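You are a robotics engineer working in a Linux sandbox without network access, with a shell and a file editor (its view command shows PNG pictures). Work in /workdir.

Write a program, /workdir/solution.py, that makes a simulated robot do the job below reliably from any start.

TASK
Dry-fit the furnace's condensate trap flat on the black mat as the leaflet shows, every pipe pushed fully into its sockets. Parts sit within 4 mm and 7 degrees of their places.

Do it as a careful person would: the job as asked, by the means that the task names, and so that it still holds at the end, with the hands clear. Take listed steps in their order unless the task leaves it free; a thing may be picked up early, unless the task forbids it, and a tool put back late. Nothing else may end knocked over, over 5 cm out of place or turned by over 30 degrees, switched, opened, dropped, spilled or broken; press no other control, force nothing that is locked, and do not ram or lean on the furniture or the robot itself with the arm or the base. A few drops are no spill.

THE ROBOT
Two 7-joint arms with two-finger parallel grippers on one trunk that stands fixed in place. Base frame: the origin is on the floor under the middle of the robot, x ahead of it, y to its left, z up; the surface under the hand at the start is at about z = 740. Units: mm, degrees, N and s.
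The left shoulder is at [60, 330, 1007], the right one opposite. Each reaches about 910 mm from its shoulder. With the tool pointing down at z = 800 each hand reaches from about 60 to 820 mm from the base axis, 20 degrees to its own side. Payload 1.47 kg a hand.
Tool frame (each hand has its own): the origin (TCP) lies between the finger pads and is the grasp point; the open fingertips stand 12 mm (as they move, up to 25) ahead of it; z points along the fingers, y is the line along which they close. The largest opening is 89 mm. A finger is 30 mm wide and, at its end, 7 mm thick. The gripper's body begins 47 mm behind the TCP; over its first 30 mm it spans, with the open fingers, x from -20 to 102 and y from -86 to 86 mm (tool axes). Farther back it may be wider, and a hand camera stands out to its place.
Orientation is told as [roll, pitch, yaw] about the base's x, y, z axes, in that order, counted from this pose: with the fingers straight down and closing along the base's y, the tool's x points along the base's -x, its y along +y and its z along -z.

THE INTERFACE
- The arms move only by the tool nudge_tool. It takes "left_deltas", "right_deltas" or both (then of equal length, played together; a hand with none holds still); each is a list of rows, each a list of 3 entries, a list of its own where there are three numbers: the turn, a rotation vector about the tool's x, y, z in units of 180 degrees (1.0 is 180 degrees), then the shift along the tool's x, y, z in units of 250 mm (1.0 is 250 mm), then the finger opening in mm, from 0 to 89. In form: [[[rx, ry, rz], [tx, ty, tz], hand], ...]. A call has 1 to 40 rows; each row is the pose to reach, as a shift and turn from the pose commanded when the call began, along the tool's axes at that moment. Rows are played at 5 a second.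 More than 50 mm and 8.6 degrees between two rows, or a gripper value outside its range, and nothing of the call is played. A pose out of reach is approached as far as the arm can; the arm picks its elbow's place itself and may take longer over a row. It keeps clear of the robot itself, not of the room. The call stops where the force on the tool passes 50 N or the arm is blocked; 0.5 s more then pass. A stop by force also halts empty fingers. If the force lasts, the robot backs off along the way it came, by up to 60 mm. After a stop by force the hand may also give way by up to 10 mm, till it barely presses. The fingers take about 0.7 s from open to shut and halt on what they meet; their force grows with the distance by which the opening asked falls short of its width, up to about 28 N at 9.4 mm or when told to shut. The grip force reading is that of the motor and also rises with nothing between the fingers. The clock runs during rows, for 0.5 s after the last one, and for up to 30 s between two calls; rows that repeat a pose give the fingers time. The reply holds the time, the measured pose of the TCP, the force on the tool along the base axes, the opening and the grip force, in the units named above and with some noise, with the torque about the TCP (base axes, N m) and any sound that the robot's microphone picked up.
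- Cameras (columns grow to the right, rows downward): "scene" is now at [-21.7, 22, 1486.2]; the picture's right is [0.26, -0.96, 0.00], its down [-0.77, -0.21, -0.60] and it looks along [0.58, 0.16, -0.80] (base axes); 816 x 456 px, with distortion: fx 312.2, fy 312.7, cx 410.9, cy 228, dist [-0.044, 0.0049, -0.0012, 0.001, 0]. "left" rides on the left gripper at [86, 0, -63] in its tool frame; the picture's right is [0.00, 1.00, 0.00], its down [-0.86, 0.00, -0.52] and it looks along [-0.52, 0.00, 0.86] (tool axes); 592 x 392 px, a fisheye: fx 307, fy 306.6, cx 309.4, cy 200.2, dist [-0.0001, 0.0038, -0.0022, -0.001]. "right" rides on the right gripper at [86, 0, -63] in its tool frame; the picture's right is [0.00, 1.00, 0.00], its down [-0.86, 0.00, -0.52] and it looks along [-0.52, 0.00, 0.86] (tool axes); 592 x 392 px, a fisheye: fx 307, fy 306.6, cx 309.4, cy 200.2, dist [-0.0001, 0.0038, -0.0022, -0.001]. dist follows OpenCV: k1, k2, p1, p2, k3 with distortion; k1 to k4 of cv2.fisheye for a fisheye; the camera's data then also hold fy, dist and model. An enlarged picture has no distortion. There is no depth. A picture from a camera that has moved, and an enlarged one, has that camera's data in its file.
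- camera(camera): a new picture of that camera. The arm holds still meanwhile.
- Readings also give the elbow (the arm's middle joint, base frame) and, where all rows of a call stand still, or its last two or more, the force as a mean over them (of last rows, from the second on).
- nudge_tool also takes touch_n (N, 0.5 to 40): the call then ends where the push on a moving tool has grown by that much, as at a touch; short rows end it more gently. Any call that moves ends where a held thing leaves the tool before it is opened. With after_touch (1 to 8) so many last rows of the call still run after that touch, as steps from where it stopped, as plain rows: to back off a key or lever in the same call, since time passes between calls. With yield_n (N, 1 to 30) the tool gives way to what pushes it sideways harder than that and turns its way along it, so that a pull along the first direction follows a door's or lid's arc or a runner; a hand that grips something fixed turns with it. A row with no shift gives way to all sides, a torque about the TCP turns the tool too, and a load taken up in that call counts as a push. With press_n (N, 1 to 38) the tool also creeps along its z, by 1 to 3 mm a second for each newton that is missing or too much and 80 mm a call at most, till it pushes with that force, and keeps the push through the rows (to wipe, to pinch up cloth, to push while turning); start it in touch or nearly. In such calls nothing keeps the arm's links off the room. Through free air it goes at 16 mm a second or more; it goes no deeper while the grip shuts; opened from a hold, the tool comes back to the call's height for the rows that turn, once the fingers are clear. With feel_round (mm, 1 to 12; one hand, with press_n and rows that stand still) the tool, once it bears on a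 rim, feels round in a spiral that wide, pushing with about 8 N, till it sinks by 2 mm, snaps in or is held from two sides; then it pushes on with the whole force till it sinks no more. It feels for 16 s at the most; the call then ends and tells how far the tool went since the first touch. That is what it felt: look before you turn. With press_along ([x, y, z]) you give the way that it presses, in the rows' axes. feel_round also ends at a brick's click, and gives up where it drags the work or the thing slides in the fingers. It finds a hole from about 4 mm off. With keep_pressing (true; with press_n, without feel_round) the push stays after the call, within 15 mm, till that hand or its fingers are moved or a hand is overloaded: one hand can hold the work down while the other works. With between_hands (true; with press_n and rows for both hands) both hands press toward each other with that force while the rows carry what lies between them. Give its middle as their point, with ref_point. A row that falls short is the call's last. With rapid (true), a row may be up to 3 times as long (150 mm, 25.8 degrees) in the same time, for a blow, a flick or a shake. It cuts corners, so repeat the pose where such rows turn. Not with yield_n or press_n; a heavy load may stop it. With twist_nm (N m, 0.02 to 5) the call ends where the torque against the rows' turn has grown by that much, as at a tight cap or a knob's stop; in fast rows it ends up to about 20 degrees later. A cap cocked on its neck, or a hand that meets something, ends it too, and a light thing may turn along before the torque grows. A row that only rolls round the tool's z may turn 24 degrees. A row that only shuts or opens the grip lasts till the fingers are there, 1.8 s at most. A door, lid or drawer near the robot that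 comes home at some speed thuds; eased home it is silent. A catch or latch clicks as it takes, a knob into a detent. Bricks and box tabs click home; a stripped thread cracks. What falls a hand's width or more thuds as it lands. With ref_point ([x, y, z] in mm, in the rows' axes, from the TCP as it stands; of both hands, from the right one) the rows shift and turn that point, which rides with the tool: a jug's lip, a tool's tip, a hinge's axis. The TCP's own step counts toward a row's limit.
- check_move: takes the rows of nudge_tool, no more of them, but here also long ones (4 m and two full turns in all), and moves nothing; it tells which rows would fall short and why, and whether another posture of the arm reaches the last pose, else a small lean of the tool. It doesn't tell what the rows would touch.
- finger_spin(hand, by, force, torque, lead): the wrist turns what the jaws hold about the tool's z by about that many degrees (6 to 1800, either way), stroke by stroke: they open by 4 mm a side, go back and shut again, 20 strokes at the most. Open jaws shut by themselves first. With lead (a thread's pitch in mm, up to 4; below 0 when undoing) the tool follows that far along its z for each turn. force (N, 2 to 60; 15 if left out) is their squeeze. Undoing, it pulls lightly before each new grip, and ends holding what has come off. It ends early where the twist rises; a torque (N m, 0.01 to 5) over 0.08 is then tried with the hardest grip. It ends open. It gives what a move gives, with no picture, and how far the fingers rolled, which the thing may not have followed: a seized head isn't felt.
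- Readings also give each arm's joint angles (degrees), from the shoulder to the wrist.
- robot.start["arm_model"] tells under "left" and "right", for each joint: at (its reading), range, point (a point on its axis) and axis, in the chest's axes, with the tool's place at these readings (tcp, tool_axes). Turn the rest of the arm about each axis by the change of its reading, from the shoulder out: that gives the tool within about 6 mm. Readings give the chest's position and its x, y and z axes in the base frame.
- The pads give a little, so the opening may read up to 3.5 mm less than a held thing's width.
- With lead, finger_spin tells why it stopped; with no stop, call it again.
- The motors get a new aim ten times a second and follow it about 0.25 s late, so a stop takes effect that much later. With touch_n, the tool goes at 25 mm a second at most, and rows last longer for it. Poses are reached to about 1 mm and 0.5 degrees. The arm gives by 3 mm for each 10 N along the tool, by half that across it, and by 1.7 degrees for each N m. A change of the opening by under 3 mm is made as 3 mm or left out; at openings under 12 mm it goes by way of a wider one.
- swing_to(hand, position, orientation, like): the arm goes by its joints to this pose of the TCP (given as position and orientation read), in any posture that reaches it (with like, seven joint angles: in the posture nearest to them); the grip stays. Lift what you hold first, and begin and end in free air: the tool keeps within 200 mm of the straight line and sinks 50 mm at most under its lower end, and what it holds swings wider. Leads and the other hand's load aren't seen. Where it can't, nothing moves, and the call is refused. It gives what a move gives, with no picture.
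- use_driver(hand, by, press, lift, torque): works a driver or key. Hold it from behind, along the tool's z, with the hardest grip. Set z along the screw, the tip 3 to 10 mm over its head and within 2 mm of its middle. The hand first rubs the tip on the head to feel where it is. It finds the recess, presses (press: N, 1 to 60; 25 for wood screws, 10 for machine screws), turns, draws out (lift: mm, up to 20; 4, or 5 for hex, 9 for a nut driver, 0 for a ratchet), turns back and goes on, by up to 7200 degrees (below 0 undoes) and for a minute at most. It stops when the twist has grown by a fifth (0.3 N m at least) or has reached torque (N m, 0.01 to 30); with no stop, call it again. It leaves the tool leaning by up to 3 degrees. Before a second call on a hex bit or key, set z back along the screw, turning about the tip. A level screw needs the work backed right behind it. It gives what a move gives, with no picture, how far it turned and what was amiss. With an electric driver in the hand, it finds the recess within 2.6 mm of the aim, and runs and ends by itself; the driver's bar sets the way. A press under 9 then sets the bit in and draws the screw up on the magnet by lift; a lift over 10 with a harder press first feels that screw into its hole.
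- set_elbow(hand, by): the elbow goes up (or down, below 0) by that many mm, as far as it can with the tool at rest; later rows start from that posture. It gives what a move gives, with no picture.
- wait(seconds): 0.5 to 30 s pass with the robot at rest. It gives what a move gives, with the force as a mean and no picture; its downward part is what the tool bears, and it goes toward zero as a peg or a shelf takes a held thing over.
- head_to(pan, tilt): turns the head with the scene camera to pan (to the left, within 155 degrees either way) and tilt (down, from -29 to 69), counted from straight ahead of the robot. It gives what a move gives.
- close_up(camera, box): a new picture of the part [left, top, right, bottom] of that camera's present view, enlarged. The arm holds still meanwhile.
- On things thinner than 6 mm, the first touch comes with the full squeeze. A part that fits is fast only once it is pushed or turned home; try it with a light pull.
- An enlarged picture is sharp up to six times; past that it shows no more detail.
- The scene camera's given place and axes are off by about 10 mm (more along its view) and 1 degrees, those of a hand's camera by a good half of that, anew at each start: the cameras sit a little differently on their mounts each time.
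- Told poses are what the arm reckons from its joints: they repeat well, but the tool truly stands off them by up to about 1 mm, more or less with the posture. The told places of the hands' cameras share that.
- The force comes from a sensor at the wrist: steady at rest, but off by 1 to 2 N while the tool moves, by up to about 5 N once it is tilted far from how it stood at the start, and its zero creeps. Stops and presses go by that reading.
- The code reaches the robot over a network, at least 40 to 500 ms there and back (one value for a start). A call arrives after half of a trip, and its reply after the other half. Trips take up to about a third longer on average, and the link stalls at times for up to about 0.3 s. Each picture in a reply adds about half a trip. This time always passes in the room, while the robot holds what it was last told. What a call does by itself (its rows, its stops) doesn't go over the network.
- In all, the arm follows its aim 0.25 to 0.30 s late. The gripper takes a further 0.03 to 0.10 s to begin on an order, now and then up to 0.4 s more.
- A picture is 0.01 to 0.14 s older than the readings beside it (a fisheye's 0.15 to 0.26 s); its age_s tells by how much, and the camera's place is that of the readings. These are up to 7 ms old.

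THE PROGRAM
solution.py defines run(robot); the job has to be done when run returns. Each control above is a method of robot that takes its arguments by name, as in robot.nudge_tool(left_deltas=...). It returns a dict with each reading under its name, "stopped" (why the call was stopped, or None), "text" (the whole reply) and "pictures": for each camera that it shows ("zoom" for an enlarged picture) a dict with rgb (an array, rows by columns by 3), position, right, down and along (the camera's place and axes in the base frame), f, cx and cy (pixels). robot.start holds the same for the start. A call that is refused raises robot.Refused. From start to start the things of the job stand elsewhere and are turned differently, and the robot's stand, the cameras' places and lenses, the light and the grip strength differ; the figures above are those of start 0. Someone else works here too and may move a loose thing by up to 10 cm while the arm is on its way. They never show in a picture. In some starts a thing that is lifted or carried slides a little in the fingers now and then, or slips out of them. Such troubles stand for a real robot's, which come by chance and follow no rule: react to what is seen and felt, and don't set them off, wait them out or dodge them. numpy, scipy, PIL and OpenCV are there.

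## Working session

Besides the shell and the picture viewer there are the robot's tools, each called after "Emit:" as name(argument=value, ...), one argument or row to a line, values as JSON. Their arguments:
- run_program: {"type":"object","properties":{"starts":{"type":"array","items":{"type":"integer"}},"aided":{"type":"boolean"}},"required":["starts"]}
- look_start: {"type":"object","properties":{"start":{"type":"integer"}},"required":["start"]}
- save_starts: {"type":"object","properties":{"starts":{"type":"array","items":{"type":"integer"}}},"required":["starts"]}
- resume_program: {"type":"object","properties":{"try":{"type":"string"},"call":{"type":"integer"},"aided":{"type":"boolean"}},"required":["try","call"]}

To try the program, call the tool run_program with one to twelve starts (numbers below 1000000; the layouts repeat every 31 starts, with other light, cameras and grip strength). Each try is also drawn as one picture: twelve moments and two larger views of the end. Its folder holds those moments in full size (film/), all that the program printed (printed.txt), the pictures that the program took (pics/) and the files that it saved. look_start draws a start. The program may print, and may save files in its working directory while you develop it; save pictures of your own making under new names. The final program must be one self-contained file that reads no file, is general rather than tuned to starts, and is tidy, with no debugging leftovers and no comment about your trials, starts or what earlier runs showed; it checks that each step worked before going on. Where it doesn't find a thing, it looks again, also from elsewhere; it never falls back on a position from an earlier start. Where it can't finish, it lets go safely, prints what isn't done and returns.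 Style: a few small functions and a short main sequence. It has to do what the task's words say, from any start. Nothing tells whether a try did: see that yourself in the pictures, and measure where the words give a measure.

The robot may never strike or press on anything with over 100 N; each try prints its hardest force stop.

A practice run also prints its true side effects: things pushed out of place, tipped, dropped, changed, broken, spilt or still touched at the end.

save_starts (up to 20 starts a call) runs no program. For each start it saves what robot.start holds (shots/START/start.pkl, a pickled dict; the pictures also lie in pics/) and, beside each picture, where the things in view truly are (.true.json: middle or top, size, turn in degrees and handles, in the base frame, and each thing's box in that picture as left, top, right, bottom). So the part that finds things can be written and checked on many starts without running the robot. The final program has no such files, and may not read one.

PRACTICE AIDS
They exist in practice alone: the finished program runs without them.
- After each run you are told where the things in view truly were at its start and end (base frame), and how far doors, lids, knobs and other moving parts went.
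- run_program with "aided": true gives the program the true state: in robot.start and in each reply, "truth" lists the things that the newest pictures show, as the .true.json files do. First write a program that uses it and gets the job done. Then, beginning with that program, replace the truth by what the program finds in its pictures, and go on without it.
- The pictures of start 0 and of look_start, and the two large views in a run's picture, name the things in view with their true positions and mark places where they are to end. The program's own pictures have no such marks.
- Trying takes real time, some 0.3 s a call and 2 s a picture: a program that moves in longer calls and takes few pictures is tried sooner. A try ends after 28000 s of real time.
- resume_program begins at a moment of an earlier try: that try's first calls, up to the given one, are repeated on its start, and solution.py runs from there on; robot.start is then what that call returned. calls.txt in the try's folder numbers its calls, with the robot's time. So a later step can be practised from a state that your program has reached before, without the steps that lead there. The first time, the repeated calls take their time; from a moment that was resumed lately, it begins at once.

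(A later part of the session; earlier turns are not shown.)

```bash
cd /workdir; ls; cat lib0.py; cat exp.py
```

```text
exp.py
lib0.py
p_geom.py
p_vision.py
pics
runs
shots
solution.py
start0
tmp
import numpy as np, pickle
from scipy.spatial.transform import Rotation as Rot
np.set_printoptions(precision=2,suppress=True,linewidth=160)
R0=np.diag([-1.,1,-1])
def frame(p=(0,0,0),R=np.eye(3)):
    T=np.eye(4);T[:3,:3]=R;T[:3,3]=p;return T
def rot(ax,a): return Rot.from_euler(ax,a,degrees=True).as_matrix()
def inv(T): return np.linalg.inv(T)
def unit(a): return np.array([np.cos(np.radians(a)),np.sin(np.radians(a)),0])
def tool(p,h,lean=0): return frame(p,rot('z',h-180)@R0@rot('y',-lean))
def wrap(a): return (a+180)%360-180
def told(r,h): return frame(r[h+'_position'],rot('xyz',r[h+'_orientation'])@R0)
def heading(T): return np.degrees(np.arctan2(T[1,1],T[0,1]))+90
def lean_of(T): return np.degrees(np.arctan2(-T[2,0],-T[2,2]))
class Arm:
    def __init__(s,start,h):
        m=start['arm_model'][h]; s.h=h
        C=frame(start['chest position'],np.array(start['chest axes']).T)
        s.q0=np.array(m['at']);s.rng=np.array(m['range'])
        s.pt=np.array(m['point'])@C[:3,:3].T+C[:3,3]; ax=np.array(m['axis'])@C[:3,:3].T
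        s.ax=ax/np.linalg.norm(ax,axis=1)[:,None]
        s.T0=C@frame(m['tcp'],Rot.from_matrix(np.array(m['tool_axes']).T).as_matrix())
    def fk(s,q):
        Rs=Rot.from_rotvec(s.ax*np.radians(np.array(q)-s.q0)[:,None]).as_matrix()
        T=np.eye(4);P=[];A=[]
        for R,p,a in zip(Rs,s.pt,s.ax):
            P.append(T[:3,:3]@p+T[:3,3]);A.append(T[:3,:3]@a)
            T=T@frame(p-R@p,R)
        return T@s.T0,np.array(P),np.array(A)
    def ik(s,T,q,pref=None):
        q=np.array(q,float)
        for i in range(100):
            F,P,A=s.fk(q)
            e=np.r_[(T[:3,3]-F[:3,3])/300,Rot.from_matrix(T[:3,:3]@F[:3,:3].T).as_rotvec()]
            J=np.c_[np.cross(A,F[:3,3]-P)/300,A].T
            Ji=J.T@np.linalg.inv(J@J.T+1e-3*np.eye(6))
            d=Ji@e
            if pref is not None and i<60:
                g=np.radians(np.array(pref)-q)*np.array([1,0,1,0,0,0,0]); d=d+0.3*(g-Ji@(J@g))
            d*=min(1,0.3/np.abs(d).max())
            q=np.clip(q+np.degrees(d),s.rng[:,0]+3,s.rng[:,1]-3)
        return q,np.linalg.norm(e)*300
class Rig:
    def __init__(s,robot):
        s.robot=robot;s.r=robot.start;s.log=[]
        s.open={h:min(89,round(s.r[h+'_opening']+0.2)) if s.r[h+'_gripper_force']<5 else 0 for h in('left','right')}
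    def T(s,h): return told(s.r,h)
    def rows(s,h,goal,op,step=45,turn=None,n=None):
        T=s.T(h);h0=heading(T)
        dh=wrap(heading(goal)-h0) if turn is None else turn
        Rm=rot('z',dh)@T[:3,:3]; rest=Rot.from_matrix(Rm.T@goal[:3,:3]).as_rotvec()
        if n is None: n=int(max(1,np.ceil(np.linalg.norm(goal[:3,3]-T[:3,3])/step),np.ceil((abs(dh)+np.degrees(np.linalg.norm(rest)))/8.3)))
        out=[]
        for k in range(1,n+1):
            f=k/n;R=rot('z',dh*f)@T[:3,:3]@Rot.from_rotvec(rest*f).as_matrix()
            D=inv(T)@frame(T[:3,3]+(goal[:3,3]-T[:3,3])*f,R)
            out.append([(Rot.from_matrix(D[:3,:3]).as_rotvec()/np.pi).tolist(),(D[:3,3]/250).tolist(),float(op)])
        return out
    def move(s,h,goal,op=None,step=45,turn=None,hold=0,fine=0,**kw):
        if op is not None: s.open[h]=op
        rows=s.rows(h,goal,s.open[h],step,turn)
        rows+=rows[-1:]*hold
        if len(rows)>40:
            s.r=s.robot.nudge_tool(**{h+'_deltas':rows[:30]},**kw)
            return s.move(h,goal,op,step,None,hold,fine,**kw)
        s.r=s.robot.nudge_tool(**{h+'_deltas':rows},**kw)
        if s.r['stopped']: print('  stopped:',s.r['stopped'])
        for i in range(fine):
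            s.r=s.robot.nudge_tool(**{h+'_deltas':s.rows(h,goal,s.open[h])*2})
        return s.r
    def rel(s,h,ds,op=None,**kw):
        if op is not None: s.open[h]=op
        R=s.T(h)[:3,:3]
        s.r=s.robot.nudge_tool(**{h+'_deltas':[[[0,0,0],(R.T@np.array(d,float)/250).tolist(),float(s.open[h])] for d in ds]},**kw)
        return s.r
    def grip(s,h,op): return s.rel(h,[(0,0,0)]*2,op)
    def swing(s,h,T,like=None):
        o=Rot.from_matrix(T[:3,:3]@R0).as_euler('xyz',degrees=True)
        kw={} if like is None else {'like':[float(x) for x in like]}
        s.r=s.robot.swing_to(hand=h,position=T[:3,3].tolist(),orientation=o.tolist(),**kw);return s.r
    def show(s,h,tag=''):
        r=s.r;T=s.T(h)
        print(f"{tag} t{r['time_s']} {h[0]} p{T[:3,3]} h{heading(T):.1f} l{lean_of(T):.1f} r{np.degrees(T[2,1]):.1f} F{r[h+'_wrist_force']} M{r[h+'_moment']} o{r[h+'_opening']} g{r[h+'_gripper_force']}",r['stopped'] or '')
    def extra(s):
        keys=('time_s','left_','right_','chest','head','right joints','left joints')
        return [l for l in s.r['text'].split('\n') if not l.startswith(keys)]
    def pic(s,cam,box=None):
        r=s.robot.camera(camera=cam) if box is None else s.robot.close_up(camera=cam,box=box)
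        p=dict(list(r['pictures'].values())[0]);p['cam']=cam;p['state']={k:v for k,v in s.r.items() if k not in('pictures','truth')};p['truth']=r.get('truth');p['reply']={k:v for k,v in r.items() if k not in('pictures','truth')}
        s.log.append(p);return p
    def save(s,name='log.pkl'): pickle.dump(s.log,open(name,'wb'))
def tip(op): return np.interp(op,[0,26,33,45,53,60,70,89],[25.5,25.4,24.9,23.6,22.4,21.1,18.8,12.3])
def grasp(p,h,lean,w,gap=1.5):
    """p: point on the part's axis between the pads"""
    L=np.radians(lean);z=740+gap+tip(w)*np.cos(L)+15*abs(np.sin(L))
    q=np.array(p,float)+unit(h)*(z-p[2])*np.tan(L);q[2]=z
    return tool(q,h,lean)
def up(T,d): return frame((0,0,d))@T
def sh(T,d): return frame(d)@T
def find(tr,name,near=None):
    c=[t for t in tr if name in t['name']]
    if near is not None: c.sort(key=lambda t:np.hypot(t['centre'][0]-near[0],t['centre'][1]-near[1]))
    return c[0]
def short(tr,near=None,r=200): return '; '.join(f"{t['name'][:12]} {t['centre']} y{t['yaw']} t{t['tilt']}" for t in tr if near is None or np.hypot(t['centre'][0]-near[0],t['centre'][1]-near[1])<r)
_log=open('log.txt','w')
def print(*a,**k):
    import builtins; builtins.print(*a,**k,file=_log); _log.flush()
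def both(g,tag=''):
    r=g.r;print(tag,'L',r['left_position'],r['left_wrist_force'],'R',r['right_position'],r['right_wrist_force'],'d %.1f'%np.linalg.norm(np.array(r['left_position'])-r['right_position']),[e[:150] for e in g.extra()] or '')
SIDE={'left':1,'right':-1}
def azim(h,p): return np.degrees(np.arctan2(p[1]-330*SIDE[h],p[0]-60))
def go(g,h,T,**kw):
    C=g.T(h);a0=azim(h,C[:3,3]);a1=azim(h,T[:3,3])
    turn=wrap(heading(T)-a1)-wrap(heading(C)-a0)+a1-a0
    return g.move(h,T,turn=turn,**kw)
def cam_pose(c,hd,lean):
    T=tool((0,0,0),hd,lean);T[:3,3]=np.array(c,float)-T[:3,:3]@[86,0,-63];return T
def run(robot):
    g=Rig(robot)
    for h,s in SIDE.items():
        g.swing(h,tool((380,s*420,1000),0),[-15,-15,0,115,0,80,0]);g.show(h);print(g.r[h+'_joint angles'])
    for h,s in SIDE.items():
        for c,hd,ln in (((580,400,1120),0,-22),((580,130,1120),0,-22),((520,230,1060),90,-10),((520,100,1060),-90,-10),((470,130,1040),-170,-5)):
            go(g,h,cam_pose((c[0],s*c[1],c[2]),s*hd,ln));g.show(h);print(g.r[h+'_joint angles'],g.extra())
            g.pic(h)['tag']='survey'
        tr={}
        for p in g.log:
            for t in p['truth']: tr[tuple(t['centre'])]=t
        todo=[t for t in tr.values() if t['name']!='leaflet' and t['centre'][1]*s>0 and t['centre'][0]<680 and ('short' not in t['name']) and 'medium' not in t['name']]
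        for t in todo[:4]:
            c=np.array(t['centre']);go(g,h,cam_pose(c+(0,0,200)+40*unit(s*90),s*90,0))
            g.pic(h)['tag']='look'
            if h=='right' or 'grey' in t['name']: g.pic(h,[239,25,379,165])['tag']='zoom '+t['name']
        go(g,h,tool((380,s*420,1000),0));print(g.r[h+'_joint angles'],g.extra())
    g.save()
```

```bash
cd /workdir; cat p_geom.py; cat p_vision.py; cat tmp/tv.py; cat tmp/tc.py; cat tmp/mont.py
```

```text
"""Dry-fit the condensate trap on the mat, in the order of the leaflet's steps.

Every part is first laid on the mat in front of its socket and measured there. One hand then
slides it in and presses it home against the fingers of the other, and tries it with a light pull.
Lengths are in mm and angles in degrees. A pose on the mat is an array (x, y, yaw).
"""
from collections import namedtuple
from dataclasses import dataclass

import cv2
import numpy as np
from scipy.ndimage import distance_transform_edt, gaussian_filter1d, map_coordinates
from scipy.optimize import least_squares
from scipy.spatial.transform import Rotation

MAT_Z = 740.0
PIPE_R, FITTING_R = 13.0, 16.6
AXIS_Z = MAT_Z + FITTING_R
SOCKET_DEPTH = 19.0


# ---------------------------------------------------------------- geometry

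def wrap(angle):
    return (angle + 180) % 360 - 180


def unit(angle):
    return np.array([np.cos(np.radians(angle)), np.sin(np.radians(angle))])


def bearing(vector):
    return np.degrees(np.arctan2(vector[1], vector[0]))


def turn(axes, angles):
    return Rotation.from_euler(axes, angles, degrees=True).as_matrix()


def frame(position, axes=np.eye(3)):
    pose = np.eye(4)
    pose[:3, :3], pose[:3, 3] = axes, position
    return pose


def transform(pose, points):
    """Points given relative to a pose on the mat, in the base frame; heights are kept."""
    points = np.array(points, float)
    points[..., :2] = pose[:2] + points[..., :2] @ np.array([unit(pose[2]), unit(pose[2] + 90)])
    return points


def compose(pose, local):
    return transform(pose, local) + (0, 0, pose[2])


def invert(pose):
    return compose(np.array([0, 0, -pose[2]]), (-pose[0], -pose[1], 0))


# ---------------------------------------------------------------- the parts

def ring(centre, direction, radius):
    angles = np.linspace(0, 2 * np.pi, 40, endpoint=False)
    across = np.outer(np.cos(angles), unit(direction + 90))
    return np.c_[np.array(centre) + radius * across, radius * np.sin(angles)]


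def tube(direction, *stations):
    """A convex body of revolution, from (distance along its axis, radius) pairs."""
    return np.vstack([ring(at * unit(direction), direction, radius) for at, radius in stations])


def barrel(direction, start, end, radius=FITTING_R):
    return tube(direction, (start, radius), (end, radius))


# pieces: convex bodies about the axis; twin: the turn after which it looks the same;
# grips: (x, y, direction in which the fingers close, width)
Kind = namedtuple("Kind", "pieces radius colour twin grips")


def pipe(length, colour):
    spots = sorted({0, length / 2 - 20, 20 - length / 2}, key=abs)
    return Kind([barrel(0, -length / 2, length / 2, PIPE_R)], PIPE_R, colour, 180,
                [(x, 0, 90, 26) for x in spots] + [(0, 0, 0, length)] * (length < 70))


def tee(colour):
    return Kind([barrel(90, -36, 36), barrel(0, 0, 36)], FITTING_R, colour, 360,
                [(9.7, 0, 0, 52.6), (0, 0, 90, 72)])


def elbow():
    bend = [ring(10 - 10 * unit(a), a + 90, 16) for a in range(0, 91, 15)]
    bend = np.vstack(bend + [ring((17, 0), 0, 16), ring((0, 17), 90, 16)])
    return Kind([bend, barrel(0, 17, 36), barrel(90, 17, 36)], FITTING_R, "white", 360,
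                [(10, 4, 0, 52), (4, 10, 90, 52)])


def end_fitting(pieces, colour):
    """A cap, adapter or barb: its mouth is at x = -12."""
    length = max(piece[:, 0].max() for piece in pieces) + 12
    return Kind(pieces, FITTING_R, colour, 360, [(0, 0, 90, 33), (length / 2 - 12, 0, 0, length)])


KINDS = {
    "grey tee": tee("grey"),
    "white tee": tee("white"),
    "elbow": elbow(),
    "long pipe": pipe(130, "red"),
    "medium pipe": pipe(90, "blue"),
    "short pipe": pipe(60, "white"),
    "cap": end_fitting([tube(0, (-12, FITTING_R), (9.3, FITTING_R), (12, 13.5))], "white"),
    "adapter": end_fitting([barrel(0, -12, 15.5), barrel(0, 15, 33, 12.8)], "white"),
    "barb": end_fitting([barrel(0, -12, 12), tube(0, (11, 8), (30, 8), (36, 7))], "orange"),
}


@dataclass(eq=False)
class Part:
    kind: str
    pose: np.ndarray
    fitted: bool = False

    def height(self):
        return AXIS_Z if self.fitted else MAT_Z + KINDS[self.kind].radius

    def pieces(self):
        return [transform(self.pose, piece) + (0, 0, self.height())
                for piece in KINDS[self.kind].pieces]

    def at(self, pose):
        return Part(self.kind, np.array(pose, float), self.fitted)


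# ---------------------------------------------------------------- seeing

class View:
    """A picture of a hand camera, with the camera's pose corrected by a mounting error."""

    def __init__(self, picture, mounting=np.zeros(6)):
        self.picture = picture
        self.rgb = cv2.GaussianBlur(picture["rgb"].astype(np.float32), (0, 0), 0.6)
        self.light = 0.5 * (self.rgb.max(axis=2) + self.rgb.mean(axis=2))
        self.mount(mounting)

    def mount(self, error):
        told = np.column_stack([self.picture[key] for key in ("right", "down", "along")])
        self.eye = self.picture["position"] + told @ error[:3]
        self.axes = told @ Rotation.from_rotvec(error[3:], degrees=True).as_matrix()

    def pixels(self, xy, z):
        ray = (np.concatenate([xy, np.full_like(xy[..., :1], z)], -1) - self.eye) @ self.axes
        radial = np.hypot(ray[..., 0], ray[..., 1]) + 1e-9
        angle = np.arctan2(radial, ray[..., 2])
        scale = angle * np.polyval([*self.picture["dist"][3::-1], 1], angle ** 2) / radial
        return (self.picture["cx"] + self.picture["f"] * scale * ray[..., 0],
                self.picture["cy"] + self.picture["fy"] * scale * ray[..., 1])

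    def sample(self, image, xy, z=AXIS_Z):
        col, row = self.pixels(xy, z)
        return cv2.remap(image, col.astype(np.float32), row.astype(np.float32), cv2.INTER_LINEAR)

    def shows(self, xy, z=AXIS_Z):
        """Whether points lie in the picture, clear of its dark corners and the open fingers."""
        col, row = self.pixels(xy, z)
        rows, cols = self.light.shape
        aside, below = np.abs(col - self.picture["cx"]), row - self.picture["cy"]
        fingers = (below > 45) & (aside > 92) & (aside < 135 + below) | (below > 150)
        return ((col > 3) & (col < cols - 4) & (row > 3) & (row < rows - 4)
                & (np.hypot(aside, below) < 300) & ~fingers)

    def flatten(self, points, z=AXIS_Z):
        """Where the rays through the points meet the level z."""
        scale = (z - self.eye[2]) / (points[..., 2:] - self.eye[2])
        return self.eye[:2] + (points[..., :2] - self.eye[:2]) * scale

    def slant(self, xy):
        return np.degrees(np.arctan2(np.linalg.norm(xy - self.eye[:2], axis=-1), self.eye[2] - AXIS_Z))


def hull(view, piece):
    """The corners of a convex piece's outline, and the outward normal of each side."""
    flat = view.flatten(piece)
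    order = cv2.convexHull(flat.astype(np.float32), returnPoints=False)[:, 0]
    corners = flat[order]
    sides = np.roll(corners, -1, 0) - corners
    lengths = np.linalg.norm(sides, axis=1) + 1e-9
    return corners, sides[:, ::-1] * (1, -1) / lengths[:, None], lengths


def outline(view, parts, others=()):
    """Points, 2 mm apart, and normals of the parts' joint outline where it shows against the mat."""
    own = [hull(view, piece) for part in parts for piece in part.pieces()]
    hulls = own + [hull(view, piece) for part in others for piece in part.pieces()]
    points, normals, source = [], [], []
    for index, (corners, side_normals, lengths) in enumerate(own):
        ends = np.r_[0, np.cumsum(lengths)]
        along = np.arange(1, ends[-1], 2.0)
        closed = np.vstack([corners, corners[:1]])
        points.append(np.column_stack([np.interp(along, ends, axis) for axis in closed.T]))
        normals.append(side_normals[np.searchsorted(ends, along) - 1])
        source.append(np.full(len(along), index))
    points, normals, source = map(np.concatenate, (points, normals, source))
    probes = points + 1.5 * normals
    keep = view.shows(probes)
    for index, (corners, side_normals, _) in enumerate(hulls):
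        outside = (probes @ side_normals.T - np.sum(corners * side_normals, 1)).max(axis=1) > 0
        keep &= outside | (source == index)
    return points[keep], normals[keep]


def edges(view, points, normals, reach):
    """The offset along each normal to the nearest clear drop in brightness, and its contrast."""
    offsets = np.arange(-reach - 1, reach + 1.01, 0.25)
    profile = view.sample(view.light, points[:, None] + offsets[:, None] * normals[:, None])
    drop = -gaussian_filter1d(profile, 1.5, axis=1, order=1) * 4
    merit = np.sqrt(np.maximum(drop, 0)) * np.exp(-0.35 * (offsets / reach) ** 2)
    peaks = (drop[:, 1:-1] >= drop[:, :-2]) & (drop[:, 1:-1] > drop[:, 2:])
    best = 1 + np.argmax(merit[:, 1:-1] * peaks, axis=1)
    before, at, after = (drop[np.arange(len(best)), best + k] for k in (-1, 0, 1))
    shift = np.clip(0.5 * (before - after) / np.minimum(before - 2 * at + after, -1e-6), -0.5, 0.5)
    pixel = np.linalg.norm(np.r_[points.mean(0), AXIS_Z] - view.eye) / view.picture["f"]
    contrast = at * peaks.any(axis=1) * pixel / np.median(profile[:, -1] + 5)
    return offsets[best] + 0.25 * shift, contrast


Fit = namedtuple("Fit", "motion support length")


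def fit(view, parts, others=(), reaches=(8, 5, 3, 2, 1.5)):
    """The motion on the mat that lays the parts' outline, as one body, on the picture's edges.

    support is the share of the outline that then lies on an edge, length how much of it shows.
    """
    motion = np.zeros(3)
    for reach in reaches:
        points, normals = outline(view, [part.at(compose(motion, part.pose)) for part in parts], others)
        if len(points) < 20:
            return Fit(motion, 0.0, 0.0)
        offsets, contrast = edges(view, points, normals, reach)
        centre = points.mean(0)
        arm = points - centre
        design = np.c_[normals, (arm[:, 0] * normals[:, 1] - arm[:, 1] * normals[:, 0]) / 30, np.ones(len(arm))]
        step = np.zeros(4)
        for scale in (reach, reach / 2, reach / 4, reach / 4):
            weight = np.clip(contrast / 0.1, 0, 1) / (1 + ((offsets - design @ step) / scale) ** 2)
            step = np.linalg.solve(design.T * weight @ design + np.diag([0.2, 0.2, 0.2, 8]),
                                   design.T * weight @ offsets)
        about_centre = compose(np.r_[centre + step[:2], np.degrees(step[2] / 30)], np.r_[-centre, 0])
        motion = compose(about_centre, motion)
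    on_edge = (np.abs(offsets - design @ step) < 1.0) & (contrast > 0.03)
    return Fit(motion, on_edge.mean(), 2.0 * len(points))


def colour_of(view, part):
    """The colour of a part's top at its middle, where the pipes have their bands."""
    def top(x, y):
        spots = transform(part.pose, [(x + dx, y + dy, 0) for dx in (-2, 0, 2) for dy in (-3, 0, 3)])
        spots[:, 2] = part.height() + KINDS[part.kind].radius
        return np.median(view.sample(view.rgb, view.flatten(spots)[None])[0], axis=0)

    around = part.pose[:2] + np.array([r * unit(a) for r in (50, 65) for a in range(0, 360, 10)])
    mat = view.sample(view.rgb, around[None])[0][view.shows(around)]
    red, green, blue = top(*((4, 4) if part.kind == "elbow" else (0, 0))) / np.percentile(mat, 40, axis=0)
    if blue > 1.5 * red:
        return "blue"
    if red > 1.6 * blue:
        return "orange" if green > 1.3 * blue else "red"
    return "white" if green > 2.1 else "grey"


def footprint(pieces, origin, shape, cell):
    """The pieces seen from straight above, on a grid whose rows run along x."""
    image = np.zeros(shape, np.uint8)
    for piece in pieces:
        corners = np.round((piece[:, 1::-1] - origin[::-1]) / cell * 8).astype(np.int32)
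        cv2.fillConvexPoly(image, cv2.convexHull(corners), 1, shift=3)
    return image


def grid(origin, shape, cell):
    return origin + cell * np.stack(np.indices(shape), -1)


def candidates(view):
    """Rough poses at which each kind of part could lie, from a top view of what is lighter than the mat."""
    cell = 2.5
    half = int(1.1 * (view.eye[2] - AXIS_Z) / cell)
    origin = view.eye[:2] - half * cell
    xy = grid(origin, (2 * half, 2 * half), cell)
    shown = view.shows(xy)
    light = view.sample(view.light, xy)
    level = np.percentile(light[shown], 30)
    mat = np.where(shown, np.minimum(light, 1.5 * level), level) * 100 / level
    mat = cv2.medianBlur(mat.astype(np.uint8), 45) * level / 100
    lighter = (np.clip((light / mat - 1.1) / 0.25, 0, 1) * shown).astype(np.float32)
    usable = shown & (view.slant(xy) < 42)
    for name, kind in KINDS.items():
        yaws = np.arange(0, kind.twin, 15)
        scores = []
        for yaw in yaws:
            pieces = [transform(np.array([0, 0, yaw]), piece) for piece in kind.pieces]
            body = footprint(pieces, np.full(2, -32 * cell), (65, 65), cell)
            away = distance_transform_edt(1 - body) * cell
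            border = (away > 2) & (away < 9)
            scores.append(cv2.filter2D(lighter, -1, body / body.sum() - border / border.sum()))
        best = np.max(scores, axis=0) * usable
        for row, col in np.argwhere((best > 0.42) & (best == cv2.dilate(best, np.ones((11, 11))))):
            yield Part(name, np.r_[xy[row, col], yaws[np.argmax([s[row, col] for s in scores])]])


def overlap(first, second):
    origin = first.pose[:2] - 80
    one, other = (footprint(part.pieces(), origin, (80, 80), 2) for part in (first, second))
    return np.sum(one & other) * 4 > 120


def detect(view, known=()):
    """The loose parts in a picture, each with the support of its outline."""
    found = []
    for part in candidates(view):
        if any(overlap(part, other) for other in known):
            continue
        for flip in (0, 180) if part.kind in ("cap", "adapter") else (0,):
            start = part.at(part.pose + (0, 0, flip))
            result = fit(view, [start], known)
            placed = start.at(compose(result.motion, start.pose))
            if result.support > 0.65 and colour_of(view, placed) == KINDS[part.kind].colour:
                found.append((result.length * (3 * result.support - 2) + 30, placed, result.support))
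    chosen = []
    for _, part, support in sorted(found, key=lambda entry: -entry[0]):
        if not any(overlap(part, other) for other, _ in chosen):
            chosen.append((part, support))
    return chosen


def group(sightings):
    """Sightings (part, ...) sorted into lists that show the same part."""
    groups = []
    for sighting in sightings:
        part = sighting[0]
        same = [g for g in groups if g[0][0].kind == part.kind
                and np.linalg.norm(g[0][0].pose[:2] - part.pose[:2]) < 35]
        if same:
            same[0].append(sighting)
        else:
            groups.append([sighting])
    return groups


def calibrate(views):
    """The camera's mounting error that makes the views agree on where the parts are."""
    groups = group((part, view) for view in views for part, support in detect(view) if support > 0.85)
    tracks = [[(view, (np.r_[part.pose[:2], part.height()] - view.eye) @ view.axes, part.height())
               for part, view in same] for same in groups if len(same) > 1]

    def disagreement(error):
        for view in views:
            view.mount(error)
        misfit = [0.4 * error / (4, 4, 6, 0.5, 0.5, 0.5)]
        for track in tracks:
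            spots = np.array([view.flatten(view.eye + view.axes @ ray, z) for view, ray, z in track])
            misfit.append((spots - spots.mean(0)).ravel())
        return np.concatenate(misfit)

    error = least_squares(disagreement, np.zeros(6), loss="soft_l1", f_scale=0.7).x
    disagreement(error)
    return error


import sys,pickle,time,numpy as np
sys.path.insert(0,'/workdir/tmp')
exec(open('/workdir/p_geom.py').read()+open('/workdir/p_vision.py').read())
np.set_printoptions(precision=2,suppress=True,linewidth=170)
def tpart(t):
    n=t['name'];c=np.array(t['centre'][:2]);y=t['yaw']
    if 'tee' in n: return Part(n.split()[0]+' tee',np.r_[c-9.7*unit(y),y])
    if 'elbow' in n: return Part('elbow',np.r_[c-9.7*(unit(y)+unit(y+90)),y])
    if 'pipe' in n: return Part(n.split()[0]+' pipe',np.r_[c,y+90])
    if 'cap' in n: return Part('cap',np.r_[c,y+90])
    if 'adapter' in n: return Part('adapter',np.r_[c+10.5*unit(y),y+180])
    if 'barb' in n: return Part('barb',np.r_[c-12*unit(y),y])
def truths(L):
    d={}
    for p in L:
        for t in p['truth']:
            if t['name']!='leaflet': d[tuple(t['centre'])]=tpart(t)
    return list(d.values())
def err(part,T):
    t=min(T,key=lambda t:np.linalg.norm(t.pose[:2]-part.pose[:2]));e=part.pose-t.pose;tw=KINDS[part.kind].twin
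    e[2]=(e[2]+tw/2)%tw-tw/2
    return t,e
if __name__=='__main__':
  for s in sys.argv[1:]:
    L=pickle.load(open(f'/workdir/runs/{s}/log.pkl','rb'));T=truths(L)
    for h in('left','right'):
        V=[View(p) for p in L if p['tag']=='survey' and p['cam']==h]
        t0=time.time();m=calibrate(V);print(s,h,m,'%.1fs'%(time.time()-t0))
        for tag,VV in(('survey',V),('look',[View(p,m) for p in L if p['tag']=='look' and p['cam']==h])):
            E=[];bad=[];miss=[]
            for v in VV:
                D=detect(v);got=[]
                for part,sup in D:
                    t,e=err(part,T)
                    if t.kind!=part.kind or np.abs(e[:2]).max()>4 or abs(e[2])>6: bad.append(f'{part.kind}/{t.kind} {e} s{sup:.2f} sl{v.slant(part.pose[:2]):.0f}')
                    else: E.append(np.r_[e,sup])
                    got.append(t)
                miss+=[f'{t.kind} sl{v.slant(t.pose[:2]):.0f}' for t in T if t not in got and v.slant(t.pose[:2])<38 and all(v.shows(p[:,:2]).all() for p in t.pieces())]
            E=np.array(E).reshape(-1,4)
            if len(E): print('   ',tag,len(E),'mean',E.mean(0),'std',E.std(0),'minsup %.2f'%E[:,3].min(),'BAD',bad,'MISS',miss)
from tv import *
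def rays(v,T):
    out=[]
    for t in T:
        if v.slant(t.pose[:2])>45 or not all(v.shows(p[:,:2]).all() for p in t.pieces()): continue
        r=fit(v,[t],reaches=(12,8,5,3,2,1.5,1.5))
        if r.support>0.85:
            p=compose(r.motion,t.pose);out.append(((np.r_[p[:2],t.height()]-v.eye)@v.axes,t))
    return out
def res(v,R): return np.array([v.flatten(v.eye+v.axes@r,t.height())-t.pose[:2] for r,t in R]).reshape(-1,2)
if __name__=='__main__':
  for s in sys.argv[1:]:
    L=pickle.load(open(f'/workdir/runs/{s}/log.pkl','rb'));T=truths(L)
    for h in('left','right'):
        P=[p for p in L if p['tag'] in('survey','look') and p['cam']==h];V=[View(p) for p in P];m=np.zeros(6)
        for it in range(2):
            R=[rays(v,T) for v in V]
            def f(m):
                for v in V: v.mount(m)
                return np.concatenate([res(v,r).ravel() for v,r in zip(V,R)])
            m=least_squares(f,m,loss='soft_l1').x;f(m)
        print(s,h,m)
        for p,v,r in zip(P,V,R):
            e=res(v,r)
            if len(e): print('    ',p['tag'],len(r),'mean',e.mean(0),'std',e.std(0),'age',p['age_s'],'dt %.1f'%(p['reply'].get('time_s',np.nan)-p['state']['time_s']), 'cam-told',p['position']-p['state'][h+'_position']-(turn('xyz',p['state'][h+'_orientation'])@np.diag([-1,1,-1]))@[86,0,-63])
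import sys,cv2,numpy as np
def mont(files,out,cols=2,w=None):
    ims=[cv2.imread(f) if isinstance(f,str) else f for f in files]
    if w: ims=[cv2.resize(i,(w,int(i.shape[0]*w/i.shape[1])),interpolation=cv2.INTER_AREA) for i in ims]
    W=max(i.shape[1] for i in ims)
    rows=[]
    for k in range(0,len(ims),cols):
        r=ims[k:k+cols];H=max(i.shape[0] for i in r)
        R=np.zeros((H,W*cols,3),np.uint8)
        for j,i in enumerate(r): R[:i.shape[0],j*W:j*W+i.shape[1]]=i
        rows.append(R)
    cv2.imwrite(out,np.vstack(rows))
if __name__=='__main__': mont(sys.argv[3:],'/workdir/tmp/m.png',int(sys.argv[1]),int(sys.argv[2]) or None)
```

View /workdir/start0/pics/000_scene.png

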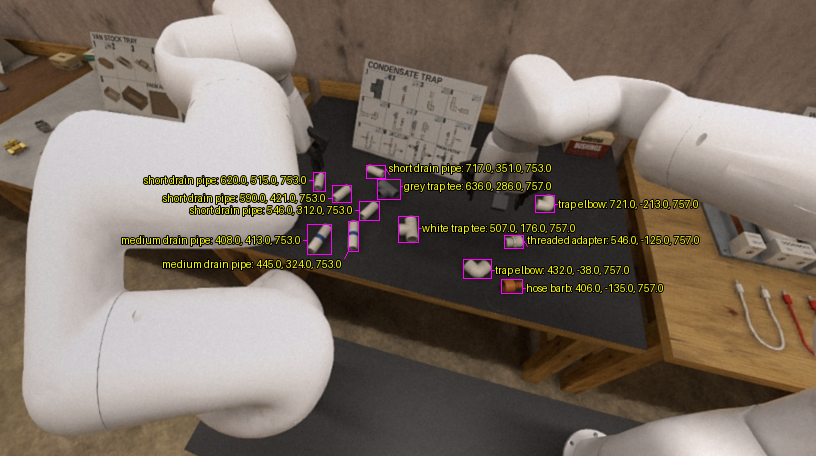

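```bash
cd /workdir; ls runs | tail -20; ls runs/009_start0 runs/009_start0/pics; cd tmp; python3 tc.py 009_start0 2>&1 | cut -c1-200
```

```text
002_start1
003_start0
004_start2
005_start2
006_start2
007_start2
008_start2
009_start0
009_start1
009_start12
009_start3
009_start5
009_start9
runs/009_start0:
calls.txt
film
film.png
log.pkl
log.txt
pics
printed.txt
solution.py

runs/009_start0/pics:
000_left.json
000_left.png
000_right.json
000_right.png
000_scene.json
000_scene.png
005_left.json
005_left.png
007_left.json
007_left.png
010_left.json
010_left.png
013_left.json
013_left.png
015_left.json
015_left.png
018_left.json
018_left.png
019_zoom.json
019_zoom.png
021_left.json
021_left.png
024_left.json
024_left.png
028_right.json
028_right.png
030_right.json
030_right.png
033_right.json
033_right.png
036_right.json
036_right.png
038_right.json
038_right.png
041_right.json
041_right.png
042_zoom.json
042_zoom.png
044_right.json
044_right.png
045_zoom.json
045_zoom.png
048_right.json
048_right.png
049_zoom.json
049_zoom.png
009_start0 left [ 6.31 -2.85  5.58 -0.17 -0.1   0.02]
     survey 7 mean [0.42 0.59] std [0.19 0.33] age 0.21 dt nan cam-told [-1.11  0.01  0.57]
     survey 6 mean [-0.48  0.03] std [0.59 0.5 ] age 0.196 dt nan cam-told [-0.86  1.12  0.18]
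     survey 3 mean [0.23 0.59] std [0.23 0.48] age 0.192 dt nan cam-told [-0.32  1.12  0.07]
     survey 2 mean [0.12 1.77] std [0.03 0.1 ] age 0.194 dt nan cam-told [-0.97  0.68  0.37]
     survey 3 mean [0.29 1.59] std [0.52 0.27] age 0.196 dt nan cam-told [-0.88  0.5   0.96]
     look 1 mean [0.26 0.18] std [0. 0.] age 0.204 dt nan cam-told [-1.08  0.8   0.1 ]
     look 2 mean [0.23 0.42] std [0.21 0.39] age 0.191 dt nan cam-told [-0.76  0.97  0.95]
     look 1 mean [-0.07  0.52] std [0. 0.] age 0.192 dt nan cam-told [-1.1   0.92  0.6 ]
009_start0 right [ 3.39  0.64  4.85 -0.32 -0.25  0.16]
     survey 2 mean [ 0.22 -0.01] std [0.11 0.13] age 0.199 dt nan cam-told [ 0.25 -0.26 -1.33]
     survey 3 mean [-0.01  0.4 ] std [0.25 0.18] age 0.211 dt nan cam-told [ 0.26 -0.41 -1.03]
     survey 3 mean [-0.08 -0.14] std [0.26 0.22] age 0.23 dt nan cam-told [ 0.41 -0.88 -1.69]
     survey 4 mean [ 0.14 -0.21] std [0.15 0.2 ] age 0.213 dt nan cam-told [ 0.63 -0.32 -1.31]
     survey 1 mean [ 0.28 -0.16] std [0. 0.] age 0.211 dt nan cam-told [ 0.43 -0.31 -1.15]
     look 1 mean [-0.24 -0.41] std [0. 0.] age 0.226 dt nan cam-told [ 0.58 -0.7  -1.2 ]
     look 3 mean [-0.09 -0.07] std [0.31 0.36] age 0.231 dt nan cam-told [ 0.4 -0.2 -1.1]
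     look 2 mean [0.04 0.16] std [0.36 0.1 ] age 0.214 dt nan cam-told [ 0.19 -0.21 -1.15]
```

```bash
cd /workdir/tmp; python3 tc.py 009_start1 009_start3 009_start12 2>&1 | cut -c1-120; cat ../runs/009_start1/log.txt | head -30
```

```text
009_start1 left [-2.41  1.98  6.9  -0.62 -0.07 -0.01]
     survey 6 mean [ 2.24 -0.05] std [0.68 0.63] age 0.202 dt nan cam-told [0.75 0.18 0.27]
     survey 4 mean [-0.4   0.26] std [0.59 0.64] age 0.224 dt nan cam-told [0.52 0.69 0.67]
     survey 3 mean [ 0.74 -0.11] std [0.81 0.23] age 0.207 dt nan cam-told [0.44 1.11 0.45]
     survey 3 mean [0.29 0.5 ] std [0.22 0.17] age 0.214 dt nan cam-told [0.7  0.39 0.35]
     survey 3 mean [1.22 0.23] std [0.81 0.57] age 0.218 dt nan cam-told [0.56 0.76 0.91]
     look 1 mean [-1.44 -0.42] std [0. 0.] age 0.229 dt nan cam-told [0.17 0.79 1.05]
     look 1 mean [1.06 0.09] std [0. 0.] age 0.199 dt nan cam-told [ 1.04  1.8  -0.2 ]
009_start1 right [ 0.3   5.21  5.7   0.12 -0.27  0.08]
     survey 4 mean [ 0.01 -0.35] std [0.08 0.26] age 0.183 dt nan cam-told [-0.73 -0.23 -0.93]
     survey 4 mean [-0.14 -0.39] std [0.42 0.2 ] age 0.162 dt nan cam-told [ 0.02 -0.61 -0.63]
     survey 3 mean [ 0.58 -0.27] std [0.13 0.57] age 0.166 dt nan cam-told [-0.51 -0.54 -0.79]
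     survey 2 mean [ 0.19 -0.19] std [0.16 0.02] age 0.175 dt nan cam-told [-0.21  0.41 -0.65]
     survey 4 mean [ 0.32 -1.03] std [0.48 0.52] age 0.178 dt nan cam-told [-0.41 -0.34 -1.17]
     look 2 mean [ 0.08 -0.65] std [0.13 0.53] age 0.19 dt nan cam-told [-0.51 -0.92 -0.5 ]
     look 2 mean [-0.06  0.18] std [0.49 0.33] age 0.169 dt nan cam-told [-0.53 -0.19 -0.65]
     look 2 mean [-0.44 -0.99] std [0.24 0.45] age 0.166 dt nan cam-told [-1.18 -0.79 -0.75]
     look 3 mean [-0.12  0.09] std [0.5  0.35] age 0.175 dt nan cam-told [-0.53 -0.52 -0.7 ]
009_start3 left [ 4.03  9.63  4.74 -0.02 -0.26  0.28]
     survey 7 mean [0.06 0.64] std [0.22 0.26] age 0.184 dt nan cam-told [0.15 0.18 0.57]
     survey 8 mean [-0.06  0.16] std [0.25 0.23] age 0.159 dt nan cam-told [0.6  0.82 0.28]
     survey 2 mean [0.35 0.39] std [0.56 0.48] age 0.159 dt nan cam-told [-0.72  2.51 -0.05]
     survey 3 mean [-1.72  0.82] std [0.2  0.45] age 0.167 dt nan cam-told [-0.83 -0.31  0.05]
     survey 3 mean [-0.51  1.89] std [0.3  0.32] age 0.178 dt nan cam-told [-2.2   0.18 -0.16]
     look 3 mean [-0.74  0.26] std [0.41 0.18] age 0.157 dt nan cam-told [-0.81  1.7  -0.3 ]
     look 1 mean [ 0.62 -0.69] std [0. 0.] age 0.167 dt nan cam-told [-1.16  1.6  -0.2 ]
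009_start3 right [ 4.43  3.65 -8.6   0.49  0.22 -0.49]
     survey 2 mean [-0.22 -0.53] std [0.42 0.04] age 0.172 dt nan cam-told [ 0.05 -0.5  -0.83]
     survey 4 mean [ 0.14 -0.39] std [0.7 0.4] age 0.17 dt nan cam-told [ 0.56 -0.7  -1.03]
     survey 1 mean [ 0.23 -1.15] std [0. 0.] age 0.182 dt nan cam-told [ 0.14 -0.68 -1.21]
     survey 3 mean [ 0.14 -0.52] std [0.11 0.41] age 0.167 dt nan cam-told [ 0.49 -0.38 -0.53]
     survey 3 mean [ 0.03 -1.01] std [0.25 0.09] age 0.179 dt nan cam-told [ 0.19 -0.31 -1.07]
     look 3 mean [ 0.57 -0.02] std [0.78 0.14] age 0.161 dt nan cam-told [ 0.51 -0.57 -1.15]
     look 1 mean [-0.22 -0.92] std [0. 0.] age 0.168 dt nan cam-told [ 0.41 -1.89 -1.05]
     look 1 mean [-0.47 -0.16] std [0. 0.] age 0.169 dt nan cam-told [ 0.51  0.37 -1.75]
009_start12 left [ 6.87 -1.63 10.03 -0.09 -1.43  0.01]
     survey 5 mean [3.99 1.18] std [0.33 0.65] age 0.223 dt nan cam-told [-0.31 -0.77  0.87]
     survey 9 mean [-0.09 -1.37] std [0.74 0.76] age 0.241 dt nan cam-told [ 0.08 -1.6   0.38]
     survey 2 mean [-0.27 -1.27] std [0.73 0.04] age 0.233 dt nan cam-told [-0.05 -0.82  0.3 ]
     survey 3 mean [2.6  1.33] std [0.45 2.07] age 0.234 dt nan cam-told [-0.14 -0.91  0.55]
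     survey 2 mean [ 2.35 -1.19] std [0.22 0.67] age 0.24 dt nan cam-told [-0.34 -0.97  0.37]
     look 2 mean [ 2.32 -0.06] std [0.06 0.17] age 0.235 dt nan cam-told [ 0.02 -0.61  0.45]
009_start12 right [ 2.3  -0.79 -9.45 -0.68  0.52 -0.17]
     survey 5 mean [ 1.23 -0.14] std [0.09 0.26] age 0.174 dt nan cam-told [ 0.45  0.6  -1.03]
     survey 6 mean [0.2  0.11] std [0.29 0.3 ] age 0.191 dt nan cam-told [ 0.54  0.28 -0.62]
     survey 4 mean [-0.    2.21] std [0.27 0.23] age 0.19 dt nan cam-told [ 0.35  0.59 -0.95]
     survey 3 mean [-0.12 -0.18] std [0.29 0.29] age 0.191 dt nan cam-told [ 0.33  0.65 -0.88]
     survey 2 mean [ 2.15 -0.09] std [0.54 0.33] age 0.197 dt nan cam-told [-0.07  0.51 -0.87]
     look 2 mean [-0.25 -0.78] std [0.16 0.06] age 0.192 dt nan cam-told [-0.12  0.31 -0.95]
     look 2 mean [-1.07  0.7 ] std [0.34 0.16] age 0.18 dt nan cam-told [-0.22  0.3  -1.  ]
     look 2 mean [ 0.38 -0.76] std [0.16 0.37] age 0.179 dt nan cam-told [ 0.18 -0.3  -0.7 ]
     look 2 mean [0.71 0.12] std [0.2  0.14] age 0.179 dt nan cam-told [-0.28  1.17 -0.95]
 t3.4 l p[ 380.1  420.5 1000.3] h0.3 l0.1 r-0.1 F[0.2, -0.1, 0.2] M[0.02, 0.02, 0.01] o88.8 g0.1 
[-5.1, -28.5, -8.9, 137.9, -4.7, 70.4, -11.1]
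 t6.6 r p[ 380.1 -420.4  999.7] h0.0 l-0.2 r-0.1 F[-0.1, -0.1, -0.3] M[0.02, -0.01, 0.0] o88.8 g0.1 
[-5.9, -28.6, -8.4, 138.1, -4.1, 70.1, -11.9]
 t8.1 l p[ 523.6  399.5 1030.5] h-0.1 l-21.8 r0.2 F[1.0, -0.7, -0.8] M[0.09, 0.08, 0.04] o88.8 g0.1 
[-1.0, -17.3, -8.2, 131.5, 1.7, 44.2, -10.4] []
 t11.1 l p[ 523.6  131.2 1028.8] h-0.1 l-22.1 r0.1 F[0.3, 0.1, -0.2] M[-0.02, 0.03, 0.0] o88.8 g0.1 
[6.5, -9.8, 18.9, 123.7, -8.6, 45.7, 30.6] []
 t15.4 l p[520.4 155.5 983.2] h89.9 l-9.9 r0.4 F[0.0, 0.1, -0.1] M[-0.01, -0.01, 0.0] o88.8 g0.0 
[4.6, 7.0, 21.4, 105.9, -12.2, 71.9, 120.2] []
 t20.8 l p[519.8 173.8 982.7] h270.0 l-9.9 r0.0 F[-0.1, 0.0, 0.2] M[0.01, -0.01, 0.01] o88.8 g0.1 
[2.7, 0.5, 12.0, 114.8, 10.7, 62.6, -80.0] []
 t24.0 l p[549.  143.1 970.1] h190.1 l-5.1 r0.3 F[0.2, -0.3, -0.2] M[0.04, 0.03, 0.01] o88.8 g0.1 
[3.8, 14.4, 18.2, 98.4, -2.1, 72.4, -147.6] []
[-8.2, -28.1, -6.3, 137.9, -3.2, 70.2, -12.4] []
 t40.1 r p[ 524.2 -398.8 1029.8] h-0.0 l-21.5 r0.3 F[-0.3, 0.3, 0.4] M[-0.05, -0.04, 0.01] o88.8 g0.2 
[-2.0, -17.1, -7.0, 131.3, 1.4, 44.3, -9.9] []
 t43.0 r p[ 523.5 -131.5 1028.8] h-0.0 l-22.1 r0.1 F[-0.1, 0.0, -0.3] M[0.0, -0.06, 0.0] o88.8 g0.1 
[5.7, -9.8, 19.7, 123.7, -8.6, 45.8, 30.7] []
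 t46.5 r p[ 520.9 -156.6  983.6] h-89.9 l-9.7 r-0.2 F[-0.3, 0.2, 0.1] M[-0.03, -0.05, 0.02] o88.8 g0.1 
[3.7, 7.1, 22.1, 105.8, -12.1, 72.1, 119.8] []
 t52.7 r p[ 519.2 -172.5  982.7] h89.9 l-9.9 r0.2 F[0.0, -0.1, 0.2] M[0.0, -0.01, -0.01] o88.8 g0.0 
[2.3, 0.3, 12.6, 115.0, 10.7, 62.3, -79.7] []
 t55.8 r p[ 548.8 -143.3  970.1] h170.3 l-5.3 r0.1 F[-0.2, -0.1, 0.4] M[0.01, -0.03, 0.01] o88.8 g0.0 
[3.2, 14.5, 18.7, 98.3, -1.9, 72.5, -148.2] []
[17.3, -32.8, -27.4, 138.0, -15.1, 72.0, -1.7] []
```

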